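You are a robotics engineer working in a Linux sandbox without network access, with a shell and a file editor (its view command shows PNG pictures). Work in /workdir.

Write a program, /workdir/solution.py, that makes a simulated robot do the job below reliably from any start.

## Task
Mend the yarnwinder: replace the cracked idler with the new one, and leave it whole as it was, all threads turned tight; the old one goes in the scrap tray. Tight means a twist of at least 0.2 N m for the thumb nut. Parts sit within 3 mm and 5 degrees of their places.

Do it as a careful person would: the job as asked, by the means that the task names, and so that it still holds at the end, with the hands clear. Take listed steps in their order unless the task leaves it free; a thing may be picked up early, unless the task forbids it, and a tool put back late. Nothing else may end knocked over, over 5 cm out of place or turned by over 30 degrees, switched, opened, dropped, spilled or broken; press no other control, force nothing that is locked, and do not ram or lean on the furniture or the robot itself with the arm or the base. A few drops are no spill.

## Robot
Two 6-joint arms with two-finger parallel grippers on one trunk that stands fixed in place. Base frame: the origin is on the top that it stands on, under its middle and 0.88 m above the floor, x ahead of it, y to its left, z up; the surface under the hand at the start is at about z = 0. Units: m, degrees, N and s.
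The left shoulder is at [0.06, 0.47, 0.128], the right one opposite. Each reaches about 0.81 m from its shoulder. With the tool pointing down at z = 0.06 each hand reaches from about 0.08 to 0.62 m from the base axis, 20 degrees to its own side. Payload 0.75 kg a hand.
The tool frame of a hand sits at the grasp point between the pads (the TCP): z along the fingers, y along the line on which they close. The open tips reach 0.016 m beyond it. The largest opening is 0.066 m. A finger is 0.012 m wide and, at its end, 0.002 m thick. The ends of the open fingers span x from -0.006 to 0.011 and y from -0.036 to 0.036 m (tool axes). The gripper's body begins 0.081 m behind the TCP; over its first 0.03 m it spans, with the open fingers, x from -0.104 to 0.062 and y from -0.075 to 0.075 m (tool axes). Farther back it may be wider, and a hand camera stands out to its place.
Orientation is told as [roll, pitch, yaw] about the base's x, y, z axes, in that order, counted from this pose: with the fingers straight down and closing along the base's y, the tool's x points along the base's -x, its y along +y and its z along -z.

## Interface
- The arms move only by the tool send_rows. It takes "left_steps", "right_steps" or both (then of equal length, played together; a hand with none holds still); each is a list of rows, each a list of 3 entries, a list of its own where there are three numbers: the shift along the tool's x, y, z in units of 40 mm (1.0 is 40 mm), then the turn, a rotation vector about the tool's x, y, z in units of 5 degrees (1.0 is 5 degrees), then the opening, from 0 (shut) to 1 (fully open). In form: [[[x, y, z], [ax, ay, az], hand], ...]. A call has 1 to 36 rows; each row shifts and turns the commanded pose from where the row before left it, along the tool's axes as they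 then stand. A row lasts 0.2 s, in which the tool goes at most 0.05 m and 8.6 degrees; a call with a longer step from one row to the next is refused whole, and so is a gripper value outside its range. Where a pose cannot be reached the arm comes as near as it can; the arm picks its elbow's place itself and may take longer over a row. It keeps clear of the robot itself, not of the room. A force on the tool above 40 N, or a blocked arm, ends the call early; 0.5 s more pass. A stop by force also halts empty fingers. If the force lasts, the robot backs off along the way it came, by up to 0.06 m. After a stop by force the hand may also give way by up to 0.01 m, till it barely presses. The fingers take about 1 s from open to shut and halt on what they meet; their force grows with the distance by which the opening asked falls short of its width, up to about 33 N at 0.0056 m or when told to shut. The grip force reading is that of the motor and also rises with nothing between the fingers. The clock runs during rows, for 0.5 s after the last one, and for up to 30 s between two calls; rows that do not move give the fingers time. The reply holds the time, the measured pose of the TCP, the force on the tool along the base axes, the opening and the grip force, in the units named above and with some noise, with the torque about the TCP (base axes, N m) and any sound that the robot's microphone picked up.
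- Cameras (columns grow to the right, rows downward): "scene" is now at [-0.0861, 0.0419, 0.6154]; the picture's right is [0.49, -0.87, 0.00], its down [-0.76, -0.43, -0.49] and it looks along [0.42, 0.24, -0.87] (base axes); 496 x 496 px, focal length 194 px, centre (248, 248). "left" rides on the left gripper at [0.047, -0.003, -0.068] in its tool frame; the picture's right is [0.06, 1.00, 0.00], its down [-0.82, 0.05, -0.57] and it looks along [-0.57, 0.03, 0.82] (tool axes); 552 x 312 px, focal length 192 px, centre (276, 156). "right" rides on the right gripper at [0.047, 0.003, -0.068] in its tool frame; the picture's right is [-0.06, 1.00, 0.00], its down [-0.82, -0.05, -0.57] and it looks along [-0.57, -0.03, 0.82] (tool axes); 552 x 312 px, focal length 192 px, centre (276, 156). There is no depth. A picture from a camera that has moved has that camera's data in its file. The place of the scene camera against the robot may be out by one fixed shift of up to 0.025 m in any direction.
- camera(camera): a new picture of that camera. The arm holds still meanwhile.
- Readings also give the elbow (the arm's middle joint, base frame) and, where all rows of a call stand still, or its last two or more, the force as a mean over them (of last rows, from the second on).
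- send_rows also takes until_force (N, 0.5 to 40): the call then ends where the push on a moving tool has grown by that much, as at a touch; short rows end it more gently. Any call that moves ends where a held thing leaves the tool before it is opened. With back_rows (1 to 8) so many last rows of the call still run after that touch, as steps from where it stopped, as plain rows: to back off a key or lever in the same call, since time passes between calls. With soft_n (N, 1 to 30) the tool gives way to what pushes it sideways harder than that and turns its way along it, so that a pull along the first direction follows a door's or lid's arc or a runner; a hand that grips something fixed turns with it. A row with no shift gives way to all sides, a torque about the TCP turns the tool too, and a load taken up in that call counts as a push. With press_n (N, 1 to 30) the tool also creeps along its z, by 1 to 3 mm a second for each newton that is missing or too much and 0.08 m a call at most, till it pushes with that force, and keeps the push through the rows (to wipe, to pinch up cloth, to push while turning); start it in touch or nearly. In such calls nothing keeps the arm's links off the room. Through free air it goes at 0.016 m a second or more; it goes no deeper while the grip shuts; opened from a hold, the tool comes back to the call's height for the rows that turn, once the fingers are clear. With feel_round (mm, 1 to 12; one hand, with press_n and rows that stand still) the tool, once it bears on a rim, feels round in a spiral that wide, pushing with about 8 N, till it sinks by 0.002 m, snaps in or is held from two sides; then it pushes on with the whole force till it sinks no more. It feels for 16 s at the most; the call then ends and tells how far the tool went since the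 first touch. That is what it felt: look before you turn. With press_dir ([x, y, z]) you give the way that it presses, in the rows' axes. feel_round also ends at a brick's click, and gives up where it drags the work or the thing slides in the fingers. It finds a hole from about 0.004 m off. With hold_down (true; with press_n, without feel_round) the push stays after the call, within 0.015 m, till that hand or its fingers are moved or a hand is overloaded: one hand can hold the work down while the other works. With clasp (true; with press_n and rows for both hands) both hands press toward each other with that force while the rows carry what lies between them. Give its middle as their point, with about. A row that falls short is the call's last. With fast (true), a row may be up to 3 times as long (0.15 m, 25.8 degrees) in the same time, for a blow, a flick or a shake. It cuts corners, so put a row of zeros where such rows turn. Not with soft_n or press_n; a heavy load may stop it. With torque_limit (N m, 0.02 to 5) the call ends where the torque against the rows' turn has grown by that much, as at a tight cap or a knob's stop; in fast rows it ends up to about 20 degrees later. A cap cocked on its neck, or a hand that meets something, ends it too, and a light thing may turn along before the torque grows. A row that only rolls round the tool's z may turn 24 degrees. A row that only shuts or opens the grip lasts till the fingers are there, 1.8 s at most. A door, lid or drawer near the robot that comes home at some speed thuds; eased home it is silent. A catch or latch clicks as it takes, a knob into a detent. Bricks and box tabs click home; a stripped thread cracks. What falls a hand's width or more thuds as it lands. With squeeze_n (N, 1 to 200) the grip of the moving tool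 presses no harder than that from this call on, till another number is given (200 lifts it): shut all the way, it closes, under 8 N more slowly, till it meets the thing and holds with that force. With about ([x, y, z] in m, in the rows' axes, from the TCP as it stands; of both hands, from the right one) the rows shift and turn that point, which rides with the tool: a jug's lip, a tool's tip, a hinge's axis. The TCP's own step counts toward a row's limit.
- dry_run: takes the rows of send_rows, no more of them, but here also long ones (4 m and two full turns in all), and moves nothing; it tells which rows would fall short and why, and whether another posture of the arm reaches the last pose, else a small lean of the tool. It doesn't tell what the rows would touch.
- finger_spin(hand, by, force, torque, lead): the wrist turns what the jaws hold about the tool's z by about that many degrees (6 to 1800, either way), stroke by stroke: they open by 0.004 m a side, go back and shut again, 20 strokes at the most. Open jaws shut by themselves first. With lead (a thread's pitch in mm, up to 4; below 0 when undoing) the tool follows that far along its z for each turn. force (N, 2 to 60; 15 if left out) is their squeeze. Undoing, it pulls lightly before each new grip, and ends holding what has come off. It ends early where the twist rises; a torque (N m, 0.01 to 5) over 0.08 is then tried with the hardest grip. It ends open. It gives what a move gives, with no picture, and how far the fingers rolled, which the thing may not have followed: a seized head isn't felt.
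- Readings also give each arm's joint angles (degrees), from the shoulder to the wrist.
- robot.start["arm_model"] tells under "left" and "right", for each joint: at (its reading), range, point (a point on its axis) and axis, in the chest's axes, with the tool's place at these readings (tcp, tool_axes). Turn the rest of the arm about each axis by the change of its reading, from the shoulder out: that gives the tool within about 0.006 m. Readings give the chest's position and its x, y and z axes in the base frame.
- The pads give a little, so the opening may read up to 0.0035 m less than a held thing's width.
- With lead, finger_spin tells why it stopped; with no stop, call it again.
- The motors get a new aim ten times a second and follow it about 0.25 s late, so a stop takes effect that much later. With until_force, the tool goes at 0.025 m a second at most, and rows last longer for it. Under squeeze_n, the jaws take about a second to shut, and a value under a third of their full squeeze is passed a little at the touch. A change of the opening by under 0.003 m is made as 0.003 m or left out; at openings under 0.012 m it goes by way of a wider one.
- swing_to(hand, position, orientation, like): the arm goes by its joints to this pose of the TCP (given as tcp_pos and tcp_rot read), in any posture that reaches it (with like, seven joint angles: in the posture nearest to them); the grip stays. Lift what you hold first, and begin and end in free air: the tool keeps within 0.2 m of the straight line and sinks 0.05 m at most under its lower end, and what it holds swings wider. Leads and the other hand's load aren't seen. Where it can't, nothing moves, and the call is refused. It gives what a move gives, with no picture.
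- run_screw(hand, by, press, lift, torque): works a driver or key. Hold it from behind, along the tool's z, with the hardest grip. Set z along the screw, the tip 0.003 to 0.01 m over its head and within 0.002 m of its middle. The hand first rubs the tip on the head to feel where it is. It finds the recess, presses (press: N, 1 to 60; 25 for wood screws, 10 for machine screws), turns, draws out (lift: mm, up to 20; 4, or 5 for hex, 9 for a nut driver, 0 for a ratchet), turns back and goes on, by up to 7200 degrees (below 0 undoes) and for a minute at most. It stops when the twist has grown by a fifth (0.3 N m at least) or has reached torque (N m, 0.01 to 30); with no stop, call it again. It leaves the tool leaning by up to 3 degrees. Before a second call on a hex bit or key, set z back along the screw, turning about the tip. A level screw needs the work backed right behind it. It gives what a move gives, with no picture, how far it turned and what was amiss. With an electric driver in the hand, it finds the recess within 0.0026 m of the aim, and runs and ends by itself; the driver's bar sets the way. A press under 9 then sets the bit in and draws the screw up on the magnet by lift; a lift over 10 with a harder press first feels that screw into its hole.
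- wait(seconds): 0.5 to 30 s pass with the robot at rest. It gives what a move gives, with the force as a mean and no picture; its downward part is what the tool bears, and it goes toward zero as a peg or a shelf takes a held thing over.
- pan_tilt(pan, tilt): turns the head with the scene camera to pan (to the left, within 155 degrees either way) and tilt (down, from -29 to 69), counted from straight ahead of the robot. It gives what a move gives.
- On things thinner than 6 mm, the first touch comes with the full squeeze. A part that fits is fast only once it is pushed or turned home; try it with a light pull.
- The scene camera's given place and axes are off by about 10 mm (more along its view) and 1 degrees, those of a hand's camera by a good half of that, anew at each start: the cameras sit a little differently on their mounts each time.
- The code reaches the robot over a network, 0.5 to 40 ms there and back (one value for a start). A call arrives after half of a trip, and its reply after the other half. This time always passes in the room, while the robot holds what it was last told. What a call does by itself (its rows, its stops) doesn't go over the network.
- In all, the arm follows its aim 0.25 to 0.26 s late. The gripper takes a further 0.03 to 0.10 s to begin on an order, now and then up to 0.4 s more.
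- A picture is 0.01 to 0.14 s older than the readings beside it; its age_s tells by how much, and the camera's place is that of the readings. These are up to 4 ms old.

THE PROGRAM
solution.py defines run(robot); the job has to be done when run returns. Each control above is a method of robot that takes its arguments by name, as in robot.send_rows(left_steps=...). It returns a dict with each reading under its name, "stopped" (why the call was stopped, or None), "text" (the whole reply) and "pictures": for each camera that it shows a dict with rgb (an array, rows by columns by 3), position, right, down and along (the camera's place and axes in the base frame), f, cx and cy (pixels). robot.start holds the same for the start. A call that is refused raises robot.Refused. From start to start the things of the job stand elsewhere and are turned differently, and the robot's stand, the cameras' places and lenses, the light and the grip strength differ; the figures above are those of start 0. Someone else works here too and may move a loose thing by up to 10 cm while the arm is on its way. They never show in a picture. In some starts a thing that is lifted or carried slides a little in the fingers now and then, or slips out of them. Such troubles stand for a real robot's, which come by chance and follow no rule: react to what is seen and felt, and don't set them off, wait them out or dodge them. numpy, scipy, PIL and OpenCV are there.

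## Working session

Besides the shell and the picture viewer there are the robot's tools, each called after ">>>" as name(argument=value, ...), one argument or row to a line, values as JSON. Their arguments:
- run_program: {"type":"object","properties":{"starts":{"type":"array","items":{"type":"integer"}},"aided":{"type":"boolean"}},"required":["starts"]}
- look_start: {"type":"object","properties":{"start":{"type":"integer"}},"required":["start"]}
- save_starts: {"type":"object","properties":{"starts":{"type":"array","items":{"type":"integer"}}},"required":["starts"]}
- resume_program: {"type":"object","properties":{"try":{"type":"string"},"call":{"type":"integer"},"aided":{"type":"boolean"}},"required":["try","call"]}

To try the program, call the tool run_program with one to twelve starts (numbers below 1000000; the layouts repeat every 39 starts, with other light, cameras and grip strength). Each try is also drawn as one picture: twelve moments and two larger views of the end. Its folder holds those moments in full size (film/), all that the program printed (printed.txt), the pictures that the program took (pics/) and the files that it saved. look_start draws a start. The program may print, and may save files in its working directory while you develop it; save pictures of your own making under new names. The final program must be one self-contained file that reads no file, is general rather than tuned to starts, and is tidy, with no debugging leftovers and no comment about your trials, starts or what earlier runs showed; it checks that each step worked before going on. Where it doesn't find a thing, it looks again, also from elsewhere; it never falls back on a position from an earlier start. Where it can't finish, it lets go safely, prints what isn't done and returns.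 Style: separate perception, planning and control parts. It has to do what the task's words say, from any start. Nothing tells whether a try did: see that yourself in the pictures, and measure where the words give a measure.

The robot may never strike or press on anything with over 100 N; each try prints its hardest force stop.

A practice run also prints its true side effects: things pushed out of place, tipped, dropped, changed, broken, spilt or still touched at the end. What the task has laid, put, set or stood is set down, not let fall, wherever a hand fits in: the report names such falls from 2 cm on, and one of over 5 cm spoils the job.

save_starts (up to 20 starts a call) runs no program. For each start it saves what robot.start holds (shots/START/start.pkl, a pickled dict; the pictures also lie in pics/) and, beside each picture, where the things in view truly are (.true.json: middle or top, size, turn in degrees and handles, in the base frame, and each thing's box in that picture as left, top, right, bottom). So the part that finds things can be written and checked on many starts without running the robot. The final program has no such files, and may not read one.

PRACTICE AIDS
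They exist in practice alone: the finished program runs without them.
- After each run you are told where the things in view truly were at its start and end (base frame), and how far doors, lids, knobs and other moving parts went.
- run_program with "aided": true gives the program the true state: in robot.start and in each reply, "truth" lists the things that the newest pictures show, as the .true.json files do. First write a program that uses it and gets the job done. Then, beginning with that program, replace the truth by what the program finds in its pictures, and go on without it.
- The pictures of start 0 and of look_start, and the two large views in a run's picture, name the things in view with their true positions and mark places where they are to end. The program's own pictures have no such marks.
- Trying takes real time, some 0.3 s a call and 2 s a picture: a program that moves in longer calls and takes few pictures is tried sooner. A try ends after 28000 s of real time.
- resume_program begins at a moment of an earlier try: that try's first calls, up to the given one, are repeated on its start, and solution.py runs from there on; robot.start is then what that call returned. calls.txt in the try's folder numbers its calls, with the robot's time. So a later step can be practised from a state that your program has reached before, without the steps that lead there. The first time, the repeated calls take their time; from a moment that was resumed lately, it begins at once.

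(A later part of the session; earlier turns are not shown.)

```bash
cd /workdir; cat src/e_lookout.py src/f_planner.py; cat dev/drive.py; cat dev/fake.py | head -150
```

```text
def plan_view(solids, origin, size, sign):
    """A raster of the solids' tops (sign 1) or undersides (sign -1); infinite where there is none."""
    image = np.full(size[::-1], -np.inf, np.float32)
    for corners in sorted(solids, key=lambda corners: (sign * corners[:, 2]).max()):
        outline = cv2.convexHull(((corners[:, :2] - origin) / Table.STEP).round().astype(np.int32))
        cv2.fillConvexPoly(image, outline, float((sign * corners[:, 2]).max()))
    return sign * image


class Table:
    """A map of how high unknown things on the table can be, from the space that the pictures show to be empty."""

    STEP, ORIGIN, SIZE = 5, np.array([-100, -300]), np.array([160, 210])
    LEVELS = (240, 200, 160, 130, 100, 80, 60, 45, 30, 15, 0)
    MAST_RADIUS = 28        # the robot's own, at the origin

    def __init__(self):
        self.cells = self.ORIGIN + self.STEP * grid(*map(np.arange, self.SIZE))
        self.heights = np.full(len(self.cells), float(self.LEVELS[0]))

    def note(self, picture, world):
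        depths = world.depths(picture)[0]
        clear = np.where(bare(picture.shades), np.inf, np.where(np.isinf(depths), 0, depths + 25))
        clear[np.isnan(picture.shades[..., 0])] = 0
        for z in self.LEVELS:
            points = carried(inverse(picture.camera.pose), np.c_[self.cells, np.full(len(self.cells), z)])
            pixels = picture.pixels(points)
            seen = np.flatnonzero(picture.shows(pixels) & (points[:, 2] > 20))
            columns, rows = pixels[seen].round().astype(int).T
            empty = seen[points[seen, 2] < clear[rows, columns]]
            self.heights[empty] = np.minimum(self.heights[empty], z)
        self.heights[np.isfinite(self.known(world)).ravel()] = 0

    def known(self, world, without=None):
        """The tops of the known things that are not in the hand."""
        solids = [carried(thing.pose, solid.corners) for thing in world.things if thing.known
                  and not thing.rides_on(world.hand) and not thing.rides_on(without) for solid in thing.solids]
        return plan_view(solids, self.ORIGIN, self.SIZE, 1)

    def block(self, place, radius, height):
        near = np.linalg.norm(self.cells - place[:2, 3], axis=1) < radius
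        self.heights[near] = np.maximum(self.heights[near], height)

    def image(self, world, without=None):
        heights = np.where(np.linalg.norm(self.cells, axis=1) < self.MAST_RADIUS, self.LEVELS[0], self.heights)
        heights = heights.reshape(self.SIZE[::-1]).astype(np.float32)
        return np.maximum(cv2.morphologyEx(heights, cv2.MORPH_OPEN, np.ones((3, 3))), self.known(world, without))


class Lookout:
    """Takes the pictures and keeps the world true to them."""

    TILES = grid(np.arange(120, 481, 120), np.arange(-60, 541, 120))
    STANDING = spread(8, 0.1, 0.05, 5)      # of a thing just found on the table

    def __init__(self, robot, world):
        self.robot, self.world, self.table = robot, world, Table()

    def begin(self):
        """Finds the hand camera's place by the fingers, and makes a first guess at each thing by the scene camera."""
        world, shots = self.world, self.robot.start["pictures"]
        world.fit(Picture(shots["left"], world.camera), [world.hand], (25, 16, 12, 8, 5, 3, 2, 2))
        world.put(world.cover, world.base, flat(), spread(0.3, 0.1, 0.1, 0.3))
        world.put(world.crank, world.cover, flat(DRIVE_X), spread(0.4, 0.2, 0.5, 10))
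        world.put(world.cone, world.cover, flat(SPINDLE_X), spread(0.4, 0.2, 0.5))
        world.put(world.nut, world.base, flat(z=COVER_TOP), spread(0.1, 0.2))
        world.put(world.old, world.base, flat(z=IDLER_SEAT), spread(0.1))
        picture = Picture(shots["scene"], world.head)
        for thing in (world.base, world.tray, world.new):
            world.put(thing, None, flat(), self.STANDING)
            thing.local = world.search(picture, thing, self.TILES, np.arange(0, thing.period, 15))[0][1]

    def map_from_head(self):
        """Adds the scene camera's first picture to the map, once the winder's true place tells that camera's error."""
        world = self.world
        picture = Picture(self.robot.start["pictures"]["scene"], world.head)
        seen = world.search(picture, world.base, world.base.pose[None, :2, 3], yaw_of(world.base.pose) + np.array([-4, 4]))[0][1]
        world.head.local = flat(*(world.base.pose - seen)[:2, 3]) @ world.head.local
        saved = world.save()
        world.fit(picture, world.parts(world.base) + [world.tray, world.new], (4, 3, 2, 2))
        self.table.note(picture, world)
        world.restore(saved)

    def picture(self):
        """A new picture from the hand, in which a held thing is measured at once."""
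        world = self.world
        picture = Picture(self.robot.camera(camera="left")["pictures"]["left"], world.camera)
        if world.held:
            self.measure_load(picture)
        picture.shades[world.depths(picture)[1]] = np.nan
        return picture

    def measure_load(self, picture):
        world, held = self.world, self.world.held
        for slack, reaches in ((0.4, (6, 4, 3, 2, 2)), (6, (30, 22, 16, 12, 8, 5, 3, 2, 2))):
            saved = world.save()
            world.loosen(held, spread(slack, slack, slack, slack * (held.period > 1)))
            world.fit(picture, world.parts(held), reaches)
            if share([held]) > 0.6:
                return
            world.restore(saved)

    def confirm(self, picture, thing, slack):
        """Corrects the estimate of a thing, if the picture shows it about where it is thought to be."""
        world, saved = self.world, self.world.save()
        world.loosen(thing, spread(slack, yaw=slack / 2 * (thing.period > 1)))
        world.fit(picture, world.parts(thing) + [world.hand] * (world.held is None))
        if share(world.parts(thing)) > 0.55 and world.agreement(picture, thing) > 0.33:
            self.table.note(picture, world)
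            return True
        world.restore(saved)
        return False

    def find_crank(self):
        """Measures how the crank is turned."""
        world, picture, scores = self.world, self.picture(), {}
        for yaw in range(-180, 180, 10):
            world.crank.local = flat(DRIVE_X, yaw=yaw)
            scores[yaw] = world.agreement(picture, world.crank)
        world.put(world.crank, world.cover, flat(DRIVE_X, yaw=max(scores, key=scores.get)), spread(0.4, 0.5, 0.5, 8))
        if not self.confirm(picture, world.base, 0.5) or share([world.crank]) < 0.5:
            raise Upset("the crank is not seen")

    def find(self, thing, anywhere):
        """Looks for a thing where it was, then near there, then, if so told, all over the table."""
        world, picture = self.world, self.picture()
        if self.confirm(picture, thing, 5):
            return True
        near, turns = thing.pose[:2, 3] + grid((-55, 55), (-55, 55)), np.arange(0, thing.period, 15)
        searches = [(near, yaw_of(thing.pose) + turns[:3] - 15), (near, turns)] + [(self.TILES, turns)] * anywhere
        for centres, yaws in searches:
            for _, pose in world.search(picture, thing, centres, yaws)[:2]:
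                saved = world.save()
                world.put(thing, None, pose, self.STANDING)
                if self.confirm(picture, thing, 0):
                    return True
                world.restore(saved)
        return False


# ======================================================================================================
# Planning
# ======================================================================================================

def gripper_boxes(width):
    """Corners of boxes round the gripper, in the frame of the place under its TCP."""
    half = width / 2
    boxes = [((-20, 20), (-75, 75), 75), ((-65, -30), (-25, 25), 62), ((0, 104), (-40, 40), 95)]
    for side in (-1, 1):
        boxes += [(xs, (side * half, side * (half + thick)), z)
                  for xs, thick, z in (((-10, 10), 9, -17), ((-16, 21), 21, 0), ((-28, 27), 28, 28))]
    return [np.array(list(itertools.product(xs, ys, [z]))) for xs, ys, z in boxes]


class Planner:
    """Chooses places and ways for the hand. A stand is a row of x, y and yaw."""

    TURN_LIMIT = 125        # of the hand against the arm
    HEADROOM = 14
    ARM, WRIST = 588, 72    # from shoulder to wrist at most; the wrist's height over the shoulder with the TCP at z = 0

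    def __init__(self, world, table):
        self.world, self.table, self.shoulder = world, table, world.chain.points[0, :2]

    def bearing(self, xy):
        off = np.asarray(xy) - self.shoulder
        return np.degrees(np.arctan2(off[..., 1], off[..., 0]))

    def turn(self, place):
        return wrapped(yaw_of(place) - self.bearing(place[:2, 3]))

    def span(self, z):
        """How far from the shoulder the hand gets, pointing down at this height."""
        return np.sqrt(self.ARM ** 2 - (z + self.WRIST) ** 2)

    def ceiling(self, xy):
        """How high the hand gets over these points."""
        return np.sqrt(np.maximum(self.ARM ** 2 - ((xy - self.shoulder) ** 2).sum(-1), 0)) - self.WRIST

    def underside(self, width):
        world, solids = self.world, gripper_boxes(width)
        for thing in world.parts(world.held):
            solids += [carried(FINGERS_DOWN @ thing.seen_from(world.hand), solid.corners) for solid in thing.solids]
        image = plan_view(solids, np.array([-150, -150]), (61, 61), -1)
        rows, columns = np.nonzero(np.isfinite(image))
        return np.c_[Table.STEP * columns - 150, Table.STEP * rows - 150, image[rows, columns]]

    def floors(self, stands, width, margins, without=None):
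        """For each margin and stand, the TCP's height at which the hand or its load would come that near a thing."""
        heights, points = self.table.image(self.world, without), self.underside(width)
        spots = (stands[:, :1] + 1j * stands[:, 1:2]
                 + np.exp(1j * np.radians(stands[:, 2:])) * (points[:, 0] + 1j * points[:, 1]))
        cells = ((np.stack([spots.real, spots.imag], -1) - Table.ORIGIN) / Table.STEP).round().astype(int)
        columns, rows = np.moveaxis(np.clip(cells, 0, Table.SIZE - 1), -1, 0)
        discs = [cv2.getStructuringElement(cv2.MORPH_ELLIPSE, (2 * (margin // Table.STEP) + 1,) * 2) for margin in margins]
        return np.array([(cv2.dilate(heights, disc)[rows, columns] - points[:, 2]).max(1) for disc in discs])

    def room(self, stands, z, without=None):
        """How far, up to 35 mm, the open hand and its load keep from other things with the TCP at this height."""
        z = max(z, -self.underside(FULL_OPENING)[:, 2].min())
        return 5 * (self.floors(stands, FULL_OPENING, range(5, 36, 5), without) <= z + 4).sum(0)

    def route(self, goal):
        """Tool poses that lead to the goal in three legs: up, across and down. A load is kept as low as is safe."""
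        start = self.world.hand.pose
        ends = np.array([[*tool[:3, 3], self.turn(place_under(tool))] for tool in (start, goal)])
        if np.linalg.norm(ends[1, :2] - ends[0, :2]) < 8 and abs(ends[1, 3] - ends[0, 3]) < 5:
            return [line_between(start, goal, 12)]
        count = int(max(np.linalg.norm(ends[1, :2] - ends[0, :2]) / 15, abs(ends[1, 3] - ends[0, 3]) / 4)) + 2
        x, y, z, turn = np.linspace(*ends, count).T
        stands = np.c_[x, y, turn + self.bearing(np.c_[x, y])]
        floors = self.floors(stands, self.world.width, [15])[0] + self.HEADROOM
        z = np.maximum(floors, z.min() if self.world.held else max(z.max(), floors.max()))
        z = np.minimum(np.maximum.accumulate(z), np.maximum.accumulate(z[::-1])[::-1])
        z = np.minimum(z, np.maximum(floors, self.ceiling(np.c_[x, y])))
        way = [above(flat(x, y, 0, yaw), height) for (x, y, yaw), height in zip(stands, z)]
        across = [pose for here, there in zip(way, way[1:]) for pose in line_between(here, there, 22)]
        up, down = line_between(start, way[0], 12), line_between(way[-1], goal, 12)
        legs = [up, across] if len(up) > 1 else [up + across]
        return legs + [down] if len(down) > 1 else legs[:-1] + [legs[-1] + down]

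    def stands_at(self, centres):
        """Stands over the centres, with the hand turned every way that the arm allows."""
        turns = np.arange(-105, 106, 15)
        return np.c_[np.repeat(centres, len(turns), 0), (self.bearing(centres)[:, None] + turns).ravel()]

    def swing_needed(self, stands):
        now = self.turn(place_under(self.world.hand.pose))
        return np.abs(wrapped(stands[:, 2] - self.bearing(stands[:, :2])) - now)

    def grasp_yaw(self, thing, z):
        """The yaw at which the hand has most room round a thing that it may take any way round."""
        stands = self.stands_at(thing.pose[None, :2, 3])
        return stands[np.argmax(self.room(stands, z, thing) - self.swing_needed(stands) / 20), 2]

    def free_spot(self):
        """A place on the bare table for the held thing, handy to the winder but clear of its tall parts."""
        world, centres = self.world, grid(np.arange(100, 421, 15), np.arange(-100, 451, 15))
        x, y, _ = carried(inverse(world.base.pose), np.c_[centres, np.zeros(len(centres))]).T
        reach = np.linalg.norm(centres - self.shoulder, axis=1)
        fit = (np.hypot(np.maximum(np.abs(x) - 120, 0), y) > 115) & (reach > 200) & (reach < 520)
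        stands = self.stands_at(centres[fit & (np.linalg.norm(centres, axis=1) > 160)])
        room = self.room(stands, 0)
        if room.max() < 10:
            raise Failed("there is no free spot on the table")
        way = np.linalg.norm(stands[:, :2] - world.hand.pose[:2, 3], axis=1)
        x, y, yaw = stands[np.argmax(room - way / 15 - self.swing_needed(stands) / 20)]
        return flat(x, y, 0, yaw)

    def stance(self):
        """How the works can stand on the tray, in its frame: the drive shaft in a corner, both wheels on the rim."""
        world = self.world
        options = [flat(yaw=half) @ flat(-36, -23.5 * side, -1.5, 20.5 * side) @ flat(-DRIVE_X)
                   for half in (0, 180) for side in (-1, 1)]
        options = [option for option in options if abs(self.turn(world.tray.pose @ option)) < self.TURN_LIMIT]
        tools = [world.tray.pose @ option @ inverse(world.cover.local) for option in options]
        stands = np.array([[*tool[:2, 3], yaw_of(place_under(tool))] for tool in tools])
        tall = [carried(world.tray.pose @ option, [(DRIVE_X - 50, 0, 0), (DRIVE_X, 0, 0), (SPINDLE_X, 0, 0)])
                for option in options]
        apart = np.linalg.norm(np.array(tall) - world.new.pose[:3, 3], axis=-1).min(1)
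        return options[np.argmax(self.room(stands, tools[0][2, 3], world.tray) + np.minimum(apart, 130) / 3
                                 - self.swing_needed(stands) / 20)]

    def view(self, tool):
        """The tool pose moved clear of all things, within reach, and aside where the held works would hide the view."""
        sides = [tool @ flat(y=side * self.world.laden * (40 + tool[2, 3] / 2)) for side in (-1, 1)]
        tool = min(sides, key=lambda pose: np.linalg.norm((pose - self.world.hand.pose)[:2, 3])
                   + 5 * max(np.linalg.norm(pose[:2, 3] - self.shoulder), 500))
        stand = np.array([[*tool[:2, 3], yaw_of(place_under(tool))]])
        z = max(tool[2, 3], self.floors(stand, self.world.width, [15])[0, 0] + self.HEADROOM)
        off = tool[:2, 3] - self.shoulder
        return frame(tool[:3, :3], (*(self.shoulder + off * min(1, self.span(z) / np.linalg.norm(off))), z))

    def lookouts(self, thing):
        """High tool poses from which to seek a thing: first round where it was, then over the rest of the table."""
        x, y = np.clip(thing.pose[:2, 3], (150, -20), (360, 400))
        centres = [(x, y, 0), (x, y, 70), (x, y, -70), (200, 120, -30), (250, 330, 0), (250, 330, -80)]
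        return [above(flat(x, y, 0, self.bearing((x, y)) + turn), 240, -50) for x, y, turn in centres]


"""dev harness: builds sol.py from src/, records calls, replays logs"""
import sys,glob,pickle,os,numpy as np
np.set_printoptions(precision=2,suppress=True,linewidth=200)
def source(): return ''.join(open(f).read() for f in sorted(glob.glob('/workdir/src/*.py')))
def module():
    import types
    m=types.ModuleType('sol');sys.modules['sol']=m;src=source();path=f'/tmp/sol_{os.getpid()}.py';open(path,'w').write(src);exec(compile(src,path,'exec'),m.__dict__);return m
class Rec:
    def __init__(s,robot): s.r=robot; s.start=robot.start; s.Refused=robot.Refused; s.log=[('start',{},robot.start)]
    def __getattr__(s,n):
        f=getattr(s.r,n)
        def g(**kw):
            r=f(**kw); s.log.append((n,kw,r)); return r
        return g
    def save(s): pickle.dump(s.log,open('log.pkl','wb'))
def wrap(main):
    def run(robot):
        robot=Rec(robot)
        try: main(robot)
        finally: robot.save()
    return run
def logof(run): return pickle.load(open(sorted(glob.glob(f'/workdir/runs/{run}*'))[0]+'/log.pkl','rb'))
def truth(r): return {t['name']:t for t in r.get('truth') or [] if 'centre' in t}
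def overlay(S,w,pic,scale=2):
    import cv2
    im=cv2.resize(np.clip(255*pic.light**(1/2.2),0,255).astype(np.uint8)[:,:,::-1],None,fx=scale,fy=scale,interpolation=cv2.INTER_CUBIC)
    things,bodies=w.scene(pic.camera);idx,P,n,pa,_=S.visible_edges(pic,bodies,range(len(things)));uv=pic.pixels(P)
    off,wt=pic.find_edges(uv,n,pa,np.full(len(uv),2.5))
    for u,o,k,nn in zip(uv,off,wt,n):
        a=((u+.5)*scale).astype(int);cv2.circle(im,(int(a[0]),int(a[1])),1,(255,0,255) if k<=.2 else (0,255,255) if abs(o)<.6 else (0,0,255),-1)
    return np.ascontiguousarray(im[::-1,::-1]) if pic.camera is w.camera else im
def sheet(ims,cols,out='/workdir/v/a.png'):
    import cv2
    h=max(i.shape[0] for i in ims);wd=max(i.shape[1] for i in ims);ims=[cv2.copyMakeBorder(i,0,h-i.shape[0],0,wd-i.shape[1],0) for i in ims]
    while len(ims)%cols: ims.append(ims[0]*0)
    cv2.imwrite(out,np.vstack([np.hstack(ims[r:r+cols]) for r in range(0,len(ims),cols)]))
def assemble(S,w,W):
    w.put(w.base,None,W,S.spread(30,0.1,0.05,10));w.put(w.cover,w.base,np.eye(4),S.spread(.3,.1,.1,.3))
    w.put(w.crank,w.cover,S.flat(S.DRIVE_X),S.spread(.4,.2,.5,2));w.put(w.cone,w.cover,S.flat(S.SPINDLE_X),S.spread(.4,.2,.5))
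    w.put(w.nut,w.base,S.flat(z=55),S.spread(.1,.2));w.put(w.old,w.base,S.flat(z=27),S.spread(.1))
def tpose(S,t,dx=0): return S.flat(*np.array(t['centre'][:2])*1000,0,t['yaw'])@S.flat(dx)

# ---- tracing of the job, checkpoints, replay
import time,io,copy
def trace(S,robot,out):
    """logs estimates (and truth, if aided) to a file"""
    f=open(out,'w',buffering=1);T0=time.time()
    def P(*a): print(f'[{len(robot.log)-1}]',*a,file=f)
    def hook(cls,name,after):
        g=getattr(cls,name)
        def h(self,*a,**k):
            r=g(self,*a,**k);after(self,r,*a,**k);return r
        setattr(cls,name,h)
    v=lambda T:np.r_[T[:3,3],S.yaw_of(T),S.tilt_of(T)].round(1)
    cf=S.Lookout.confirm
    def confirm(self,pic,thing,slack):
        w=self.world;b=thing.seen_from(w.hand);ag=[];A=w.agreement
        w.agreement=lambda *a:(ag.append(A(*a)),ag[-1])[1]
        try: r=cf(self,pic,thing,slack)
        finally: del w.agreement
        d=S.step_between(b,thing.seen_from(w.hand));tcp=S.inverse(thing.pose)@w.hand.pose@S.FINGERS_DOWN
        P('  look',thing.name,'OK' if r else 'NO',' '.join(f'{t.name[:3]}{t.edges_found}/{t.edges_sought}' for t in w.parts(thing)+[w.hand]),'ag',np.round(ag,2),'d',(d*[1,1,1,57,57,57]).round(1)[[0,1,2,5]],'tcp',v(tcp),
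          *([f'nut {w.nut.local[2,3]:.2f}'] if w.nut.parent is thing else []),*([f'crank {S.yaw_of(w.crank.local):.1f}'] if w.crank.rides_on(thing) else []))
        if S.KEEP is not None: S.KEEP.append((len(robot.log)-1,overlay(S,w,pic,1.4)))
        return r
    S.Lookout.confirm=confirm;S.KEEP=None
    def ml(self,r,pic):
        w=self.world;t=w.held;P('  load',t.name,' '.join(f'{t.name[:3]}{t.edges_found}/{t.edges_sought}' for t in w.parts(t)),v(S.FINGERS_DOWN@t.local),'w',round(w.width,1))
    hook(S.Lookout,'measure_load',ml)
    def fo(self,r,poses,free=True):
        if not free:
            w=self.world;P('  push miss',self.miss(poses[-1])[:3].round(1),'held z',round(w.held.pose[2,3],1) if w.held else '')
    hook(S.Arm,'follow',fo)
    hook(S.Arm,'settle',lambda self,r,goal,within=.7:P('  settle',(self.miss(goal)*[1,1,1,57,57,57]).round(1),'droop',np.degrees(self.droop).round(1)))
    hook(S.Arm,'roll',lambda self,r,c,angles,o=None:len(angles)==3 and P('  roll',angles[0],'twist',self.twist,'lag',np.degrees(self.lag[5]).round(2),'w',round(self.width,1)))
    hook(S.Planner,'route',lambda self,r,goal:P('  route to',v(goal@S.FINGERS_DOWN),'z',*[round(p[2,3]) for p in sum(r,[])[::6]],'rows',*map(len,r)))
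    ps=S.Job.persist
    def persist(self,step):
        P('STEP',step.__name__,'clock',robot.log[-1][2].get('clock'),'real',round(time.time()-T0))
        ck=dict(world=self.world,table=self.lookout.table,arm={k:x for k,x in self.arm.__dict__.items() if k not in('robot',)},job={k:x for k,x in self.__dict__.items() if k not in('robot','world','arm','lookout','planner')})
        pickle.dump(ck,open(f'ck_{step.__name__}_{len(robot.log)-1}.pkl','wb'))
        return ps(self,step)
    S.Job.persist=persist
    S.print=lambda *a:(P('PRINT',*a),print(f'[{len(robot.log)-1}]',*a))
    return P
def restore(S,robot,path):
    ck=pickle.load(open(path,'rb'));j=S.Job.__new__(S.Job);j.__dict__.update(ck['job']);j.robot=robot;j.world=ck['world']
    j.arm=S.Arm.__new__(S.Arm);j.arm.__dict__.update(ck['arm']);j.arm.robot=robot
    j.lookout=S.Lookout(robot,j.world);j.lookout.table=ck['table'];j.planner=S.Planner(j.world,j.lookout.table);return j
class Replay:
    class End(BaseException): pass
    class Refused(Exception): pass
    def __init__(s,log): s.all=log;s.start=log[0][2];s.k=0
    def __getattr__(s,n):
        def g(**kw):
            s.k+=1
            if s.k>=len(s.all) or s.all[s.k][0]!=n: raise s.End(f'replay ends at {s.k} ({n})')
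            return s.all[s.k][2]
        return g
"""kinematic stand-in for the robot, to test the program's logic offline"""
from drive import *
import json,cv2
from scipy.spatial.transform import Rotation
class Fake:
    class Refused(Exception): pass
    def __init__(s,S,k,events=None):
        s.S=S;s.start=st=pickle.load(open(f'/workdir/shots/{k}/start.pkl','rb'));s.events=events or (lambda s:None);s.n=0
        t={x['name']:x for x in json.load(open(f'/workdir/shots/{k}/pics/000_scene.true.json'))['things'] if 'centre' in x}
        s.ch=S.Chain(st['arm_model']['left'],st['chest position']);s.w=w=S.World(s.ch,S.camera_pose(st['pictures']['scene']))
        s.q=s.ch.solve(S.pose_read(st,'left'),np.radians(st['left_joint angles'])[S.Chain.JOINTS]);s.width=65.9;w.arm_moved(s.q,s.width);s.aim=s.ch.pose(s.q)
        w.fit(S.Picture(st['pictures']['left'],w.camera),[w.hand],(25,16,12,8,5,3,2,2));s.rng=np.random.default_rng(k)
        w.bias=np.radians(s.rng.normal(size=6)*[.5,.5,.5,2,2,2]);w.sag*=0
        assemble(S,w,tpose(S,t['wheel cover'],5.5));w.put(w.tray,None,tpose(S,t['scrap tray']),S.spread());w.put(w.new,None,tpose(S,t['new idler']),S.spread())
        s.turning=None;s.twist=0;s.tight=0;s.clock=0;s.lost=False
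    def reply(s,stopped=None):
        P=s.ch.pose(s.q);S=s.S
        return {'stopped':stopped,'text':'','clock':round(s.clock,1),'left_tcp_pos':list(P[:3,3]/1000),'left_tcp_rot':list(Rotation.from_matrix((P@S.FINGERS_DOWN)[:3,:3]).as_euler('xyz',degrees=True)),'left_joint angles':list(np.insert(np.degrees(s.q),2,0)),'left_width':s.width/1000,'left_torque':[0,0,s.twist]}
    def support(s,t):
        S,w=s.S,s.w;b=t.seen_from(w.base);y=t.seen_from(w.tray);r=np.linalg.norm(b[:2,3])
        if r<12:
            seat,top={'nut':(62.3,66.5),'cover':(0,20.5)}.get(t.name,(27,66.5))
            return (w.base,seat) if r<1.3 or b[2,3]<top-1 else (None,top)
        if t is w.cover: return None,-1.5
        return (w.tray,4) if (np.abs(y[:2,3])<(25,12)).all() else (None,0)
    def row(s,o):
        S,w=s.S,s.w;tool,tw=s.ch.forward(s.q);give=np.radians([0,-1,-.3,0,0,0])+w.laden*4.4/137e3*tw.T@(0,0,1,tool[1,3],-tool[0,3],0)
        a=s.ch.solve(s.aim,s.q)-give;F=S.Arm.FRICTION;q=np.clip(s.q,a-F,a+F);old=w.hand.pose;t=w.held
        if t:
            z=s.support(t)[1];w.arm_moved(q,s.width);d=z-t.pose[2,3]
            if d>0: q=s.ch.solve(S.flat(z=d)@s.ch.pose(q),q)
        s.q=q;w.arm_moved(q,s.width);s.twist=.02;s.clock+=.2
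        if s.turning is not None:
            d=S.wrapped(S.yaw_of(S.place_under(w.hand.pose))-S.yaw_of(S.place_under(old)));up=w.hand.pose[2,3]-s.z0
            if s.turning is w.crank: w.crank.local=w.crank.local@S.flat(yaw=d)
            else:
                z=w.nut.local[2,3]+d/360*1.25*.95-s.tight;s.tight=max(0,55-z);w.nut.local=S.flat(z=np.clip(z,55,62.3));s.twist=.1+s.tight/1.25*360*.015
                if up>2:
                    if z>62.25: w.nut.local=S.flat(z=62.3+up);w.attach(w.nut,w.hand,S.spread());s.turning=None
                    else: s.q=s.ch.solve(S.flat(z=2-up)@s.ch.pose(q),q);w.arm_moved(s.q,s.width)
        if o>0:
            if t:
                p,z=s.support(t);fall=t.pose[2,3]-z
                if fall>2: print('   FAKE: fall',t.name,round(fall,1))
                P=S.flat(z=z)@S.levelled(t.pose);w.put(t,p,S.flat(z=z) if p is w.base else P if p is None else S.inverse(p.pose)@P,S.spread())
            s.turning=None;s.width=65.9*o
        elif not t and s.turning is None:
            s.width=0
            for t in (w.nut,w.cover,w.old,w.new,w.crank):
                m=S.step_between(S.above(t.pose,t.grip.z,t.grip.x),w.hand.pose)
                if np.abs(m[:3]).max()<6:
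                    s.width=t.grip.width;s.z0=w.hand.pose[2,3]
                    if t is w.crank or t is w.nut and t.parent is w.base: s.turning=t
                    else:
                        if t.period==1 and t.parent is None: t.local=S.flat(*t.pose[:3,3],S.yaw_of(S.place_under(w.hand.pose)))
                        w.attach(t,w.hand,S.spread())
                    break
        w.arm_moved(s.q,s.width)
    def send_rows(s,left_steps):
        s.n+=1;s.events(s)
        assert len(left_steps)<=36
        for sh,tu,o in left_steps:
            sh,tu=np.array(sh)*40,np.array(tu)*5
            if np.linalg.norm(sh)>50 or np.linalg.norm(tu)>(24 if np.abs(np.r_[sh,tu[:2]]).max()<1e-6 else 8.6): raise s.Refused(f'step {sh} {tu}')
            s.aim=s.S.nudged(s.aim,np.r_[sh,np.radians(tu)]);s.row(o)
        assert abs(s.q[5])<np.radians(170)
        return s.reply()
    def swing_to(s,hand,position,orientation,like=None):
        if hand=='left': s.aim=s.S.pose_read({'left_tcp_rot':orientation,'left_tcp_pos':position},'left');s.row(1)
        return s.reply()
    def camera(s,camera):
        S,w=s.S,s.w;shot=dict(s.start['pictures']['left']);H,W=shot['rgb'].shape[:2];px=S.grid(np.arange(W),np.arange(H))
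        rays=np.c_[(px+.5-[shot['cx'],shot['cy']])/shot['f'],np.ones(len(px))];pa=S.cast(w.scene(w.camera)[1],rays)[1]
        im=np.array(list(S.PAINTS.values()),np.float32)[pa].reshape(H,W,3);im=cv2.GaussianBlur(im**2.2,(0,0),.7)**(1/2.2)
        shot['rgb']=np.clip(im+s.rng.normal(size=im.shape)*1.5,0,255).astype(np.uint8);return {'stopped':None,'pictures':{'left':shot}}
    def result(s):
        w=s.w;return ' '.join(f"{t.name}:{t.parent.name if t.parent else '-'}{t.local[2,3]:.0f}" for t in (w.nut,w.cover,w.old,w.new))+f' tight {s.tight/1.25*360*.015:.2f} crank {s.S.yaw_of(w.crank.local):.1f}'
```

```bash
cd /workdir; for k in 0 13 6 3 4 7 8 10 12 15; do echo "== $k"; awk '/STEP refit_nut/,/STEP scrap/' runs/033_start$k/trace.txt | grep -E "look base|PRINT" | sed -E 's/.*nut([0-9]+\/[0-9]+).* (nut [0-9.]+).*/\1 \2/' | tr '\n' '|' | cut -c1-900; echo; awk '/STEP remove_nut/,/STEP park/' runs/033_start$k/trace.txt | grep -E "look base|PRINT" | sed -E 's/.*nut([0-9]+\/[0-9]+).* (nut [0-9.]+).*/\2/' | tr '\n' '|' | cut -c1-400; echo; done
```

```text
== 0
[233]   look base OK bas49/67 cov58/58 cra24/24 con23/23 new0/0 han161/167 ag [0.75] d [-0.7 -0.4 -0.4 -0. ] tcp [  0.3  -0.9 165.9   0.    0.2] crank 0.2|[235]   look base OK bas51/70 cov67/68 cra10/10 con37/49 new0/0 han161/167 ag [0.76] d [-0.1 -0.6 -0.9 -0.1] tcp [ -0.2  -0.8 118.2   0.1   0.2] crank 0.2|[237]   look base OK bas47/72 cov65/66 cra11/11 con31/51 new0/0 han161/167 ag [0.7] d [ 0.1 -0.4 -0.7  0.2] tcp [-1.1 -0.8 95.7 -0.3  0.4] crank 0.2|68/71 nut 63.22|66/71 nut 63.19|67/68 nut 62.01|66/68 nut 60.59|63/67 nut 59.49|66/68 nut 58.13|64/67 nut 56.81|64/68 nut 56.01|64/67 nut 55.69|62/67 nut 55.75|[320] PRINT the nut binds before it is down|26/26 nut 55.69|53/56 nut 55.57|62/67 nut 55.62|64/67 nut 55.87|[343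] PRINT the nut binds before it is down|26/26 nut 55.80|51/55 nut 55.65|62/67 nut 55.66|62/67 nut 55.71|[367] PRINT the nut binds before it is down|26/26 nut 55.64|52/55

nut 54.99|nut 55.00|nut 55.02|nut 56.61|nut 58.13|nut 59.29|nut 60.59|nut 62.01|nut 62.66|

== 13
[289] PRINT the nut is not where it was|[316]   look base OK bas54/60 cov51/53 cra6/6 con12/23 new0/0 han154/164 ag [0.81] d [ 0.1 -0.1 -0.  -0.2] tcp [ -1.1   1.8 171.5   0.5   0.8] crank 0.1|[318]   look base OK bas57/63 cov68/69 cra21/21 con32/49 new0/0 han154/164 ag [0.76] d [-0.3  0.2 -0.4  0.2] tcp [  2.    1.5 118.8  -0.1   1. ] crank 0.1|[320]   look base OK bas56/63 cov62/62 cra3/3 con45/55 new0/0 han154/164 ag [0.75] d [ 0.  -0.  -0.2  0.1] tcp [ 2.2  0.2 95.2 -0.   0.9] crank 0.1|72/73 nut 62.90|72/73 nut 63.02|68/70 nut 61.99|69/71 nut 61.02|66/71 nut 60.04|66/70 nut 58.78|68/71 nut 57.13|65/69 nut 55.98|66/69 nut 55.79|[396] PRINT the nut binds before it is down|25/25 nut 55.73|50/54 nut 55.72|67/70 nut 55.76|65/69 nut 55.84|[421] PRINT the nut binds before it is down|25/25 nut 55.78|51/54 nut 55.78|66/69 nut 55.84|66/69 nut 55.72|[446] PRINT the nut binds before it is down|

nut 54.99|nut 55.00|nut 55.06|nut 56.41|nut 58.00|nut 59.75|nut 60.98|nut 62.07|nut 62.82|

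== 6
[323]   look base OK bas60/67 cov58/58 cra11/11 con22/24 new0/0 han164/165 ag [0.71] d [-0.1  0.4 -0.1 -0. ] tcp [  0.4   1.  171.5   0.2   0.4] crank -0.4|[325]   look base OK bas72/79 cov64/66 cra13/13 con32/48 new0/0 han164/165 ag [0.73] d [ 0.2  0.1 -0.   0. ] tcp [ -1.1   0.1 118.1   0.1   0.2] crank -0.4|[327]   look base OK bas72/78 cov59/59 cra13/13 con30/45 new0/0 han164/165 ag [0.73] d [-0.1 -0.1 -0.  -0.1] tcp [ 0.4 -0.3 96.   0.2  0.3] crank -0.4|66/70 nut 62.75|65/70 nut 62.87|66/68 nut 61.50|64/67 nut 60.34|63/65 nut 58.89|66/66 nut 57.71|63/66 nut 56.24|59/65 nut 55.74|63/72 nut 55.69|[426] PRINT the nut binds before it is down|25/25 nut 55.64|55/56 nut 55.65|69/71 nut 55.61|65/70 nut 55.49|[451] PRINT The nut is tight at a reading of 0.46 N m.|

nut 54.98|nut 54.99|nut 55.01|nut 56.54|nut 57.87|nut 59.11|nut 60.35|nut 61.78|nut 62.58|

== 3
[223]   look base OK bas60/64 cov58/58 cra11/11 con23/26 new0/0 han158/166 ag [0.81] d [ 0.1  0.1 -0.2 -0.1] tcp [ -1.4   0.1 169.4   0.1   0.5] crank 0.5|[225]   look base OK bas62/68 cov68/70 cra13/13 con38/55 new0/0 han158/166 ag [0.8] d [ 0.1 -0.1 -0.4  0. ] tcp [ -2.   -0.2 119.7   0.2   0.6] crank 0.5|[227]   look base OK bas64/66 cov64/64 cra13/13 con38/57 new0/0 han158/166 ag [0.75] d [ 0.2  0.1 -0.  -0. ] tcp [-1.4 -0.4 97.6  0.1  0.5] crank 0.5|62/64 nut 62.23|62/64 nut 62.37|66/68 nut 61.89|65/66 nut 60.37|66/66 nut 59.39|65/66 nut 58.27|63/65 nut 56.74|65/66 nut 55.67|60/60 nut 55.55|[307] PRINT The nut is tight at a reading of 0.60 N m.|

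nut 54.97|nut 54.97|nut 55.00|nut 56.35|nut 58.03|nut 59.36|nut 60.52|nut 62.06|nut 63.51|

== 4
[228] PRINT the nut slipped out of the fingers|[249]   look base OK bas64/69 cov56/57 cra8/8 con11/21 new0/0 han155/163 ag [0.75] d [-0.4 -0.1  0.1  0. ] tcp [  1.1  -0.8 169.9  -0.1   1.1] crank 1.1|[251]   look base OK bas68/75 cov68/68 cra10/10 con25/53 new0/0 han155/163 ag [0.67] d [ 0.2 -0.7 -0.4  0. ] tcp [ -0.1   0.  118.2   0.3   1. ] crank 1.1|[253]   look base OK bas64/73 cov62/63 cra10/10 con25/47 new0/0 han155/163 ag [0.67] d [ 0.   0.4  0.1 -0. ] tcp [ 0.3 -0.1 94.7  0.5  0.8] crank 1.0|67/75 nut 62.74|64/75 nut 62.78|65/72 nut 61.87|66/72 nut 60.86|66/72 nut 59.65|62/71 nut 58.71|61/70 nut 56.93|57/70 nut 55.82|59/73 nut 55.57|[347] PRINT The nut is tight at a reading of 0.58 N m.|

nut 54.98|nut 54.98|nut 54.98|nut 56.52|nut 57.86|nut 59.01|nut 60.31|nut 61.58|nut 62.79|nut 62.94|

== 7
[277]   look base OK bas44/69 cov57/58 cra11/11 con11/22 new0/0 han160/168 ag [0.7] d [-0.   0.2  0.3  0. ] tcp [ -0.8  -0.6 175.4  -0.    0.5] crank 0.7|[279]   look base OK bas48/72 cov69/72 cra13/13 con20/51 new0/0 han160/168 ag [0.72] d [-0.3 -0.1 -0.4  0. ] tcp [ -1.3   0.1 118.1  -0.    0.4] crank 0.7|[281]   look base OK bas54/72 cov69/69 cra13/13 con19/41 new0/0 han160/168 ag [0.67] d [ 0.1 -0.  -0.  -0. ] tcp [-1.2 -0.1 95.3 -0.   0.1] crank 0.7|67/70 nut 62.39|67/70 nut 62.47|66/69 nut 61.27|70/71 nut 60.05|66/69 nut 59.14|69/70 nut 57.94|63/69 nut 56.69|65/66 nut 55.49|65/65 nut 55.09|[369] PRINT The nut is tight at a reading of 0.46 N m.|

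nut 54.99|nut 54.99|nut 55.01|nut 56.50|nut 58.14|nut 59.25|nut 60.64|nut 62.02|nut 62.80|

== 8
[257]   look base OK bas52/64 cov56/57 cra9/9 con22/25 new0/0 han168/168 ag [0.79] d [-0.6  0.1 -0.2 -0.1] tcp [ -0.    0.2 166.5  -0.2   0.7] crank 0.0|[259]   look base OK bas66/67 cov70/71 cra11/11 con37/51 new0/0 han168/168 ag [0.79] d [ 0.4 -0.1 -0.2  0. ] tcp [ -2.3   0.3 119.2  -0.2   0.8] crank 0.0|[261]   look base OK bas62/65 cov66/66 cra11/11 con35/52 new0/0 han168/168 ag [0.73] d [-0.1  0.3 -0.2  0. ] tcp [-0.7  0.3 97.3 -0.2  0.5] crank 0.0|68/69 nut 62.65|67/70 nut 62.80|65/66 nut 61.81|67/69 nut 60.27|66/68 nut 59.19|67/69 nut 58.12|64/66 nut 56.70|64/67 nut 55.65|61/68 nut 55.45|[368] PRINT The nut is tight at a reading of 0.48 N m.|

nut 54.98|nut 54.99|nut 55.01|nut 56.41|nut 57.92|nut 59.20|nut 60.63|nut 61.98|nut 63.27|

== 10
[245]   look base OK bas60/71 cov60/60 cra25/26 con25/26 new0/0 han165/167 ag [0.81] d [-0.5  0.4 -1.  -0.1] tcp [  2.6  -0.2 154.8   0.    0.2] crank -0.5|[247]   look base OK bas68/74 cov66/66 cra10/10 con39/53 new0/0 han165/167 ag [0.74] d [-0.   0.3 -0.3  0. ] tcp [  0.6   0.2 117.   -0.2   0.2] crank -0.5|[249]   look base OK bas73/74 cov62/62 cra10/10 con24/44 new0/0 han165/167 ag [0.67] d [-0. -0. -0.  0.] tcp [ 0.   0.6 94.4 -0.1  0.2] crank -0.5|68/70 nut 62.75|66/69 nut 62.92|66/70 nut 61.76|65/68 nut 60.35|71/71 nut 59.23|67/67 nut 57.91|67/70 nut 56.55|65/68 nut 55.66|68/69 nut 55.56|[337] PRINT The nut is tight at a reading of 0.45 N m.|

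nut 54.98|nut 54.99|nut 55.01|nut 56.33|nut 57.84|nut 59.44|nut 60.59|nut 61.81|nut 62.69|

== 12
[222]   look base OK bas59/69 cov59/61 cra10/10 con17/27 new0/0 han160/168 ag [0.82] d [0.1 0.6 0.7 0. ] tcp [  0.3  -0.8 156.3  -0.3   0.6] crank -0.4|[224]   look base OK bas57/70 cov63/65 cra11/11 con30/52 new0/0 han160/168 ag [0.79] d [ 0.1 -0.2 -0.4  0. ] tcp [  0.1  -1.1 121.9  -0.2   0.7] crank -0.4|[226]   look base OK bas61/69 cov62/63 cra11/11 con36/50 new0/0 han160/168 ag [0.74] d [-0.1  0.2 -0.2 -0. ] tcp [ 0.4 -0.1 98.2 -0.2  0.6] crank -0.4|62/69 nut 62.75|62/69 nut 62.80|59/70 nut 61.80|61/68 nut 60.66|57/66 nut 59.36|58/65 nut 57.88|56/67 nut 56.65|59/68 nut 55.80|60/69 nut 55.35|[311] PRINT The nut is tight at a reading of 0.49 N m.|

nut 55.00|nut 55.01|nut 55.03|nut 56.83|nut 58.20|nut 59.14|nut 60.75|nut 62.04|nut 63.10|

== 15
[226]   look base OK bas64/73 cov57/58 cra10/10 con17/34 new0/0 han163/168 ag [0.81] d [0.4 0.  0.  0. ] tcp [ -2.7   1.6 153.2   0.1   0.2] crank 0.8|[228]   look base OK bas69/74 cov61/64 cra11/11 con22/53 new0/0 han163/168 ag [0.74] d [-0.2  0.1 -0.2 -0. ] tcp [ -2.4  -0.1 118.9  -0.    0.4] crank 0.8|[230]   look base OK bas70/75 cov54/54 cra11/11 con21/45 new0/0 han163/168 ag [0.79] d [ 0.2 -0.3 -0.  -0. ] tcp [-0.9  0.5 95.7 -0.   0.4] crank 0.8|68/70 nut 62.84|66/70 nut 62.94|70/71 nut 61.66|68/71 nut 60.53|62/65 nut 59.29|66/70 nut 57.98|72/73 nut 56.58|72/73 nut 55.65|71/73 nut 55.44|[318] PRINT The nut is tight at a reading of 0.54 N m.|

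nut 54.97|nut 54.97|nut 54.99|nut 56.55|nut 58.15|nut 59.50|nut 60.81|nut 62.12|nut 63.24|
```

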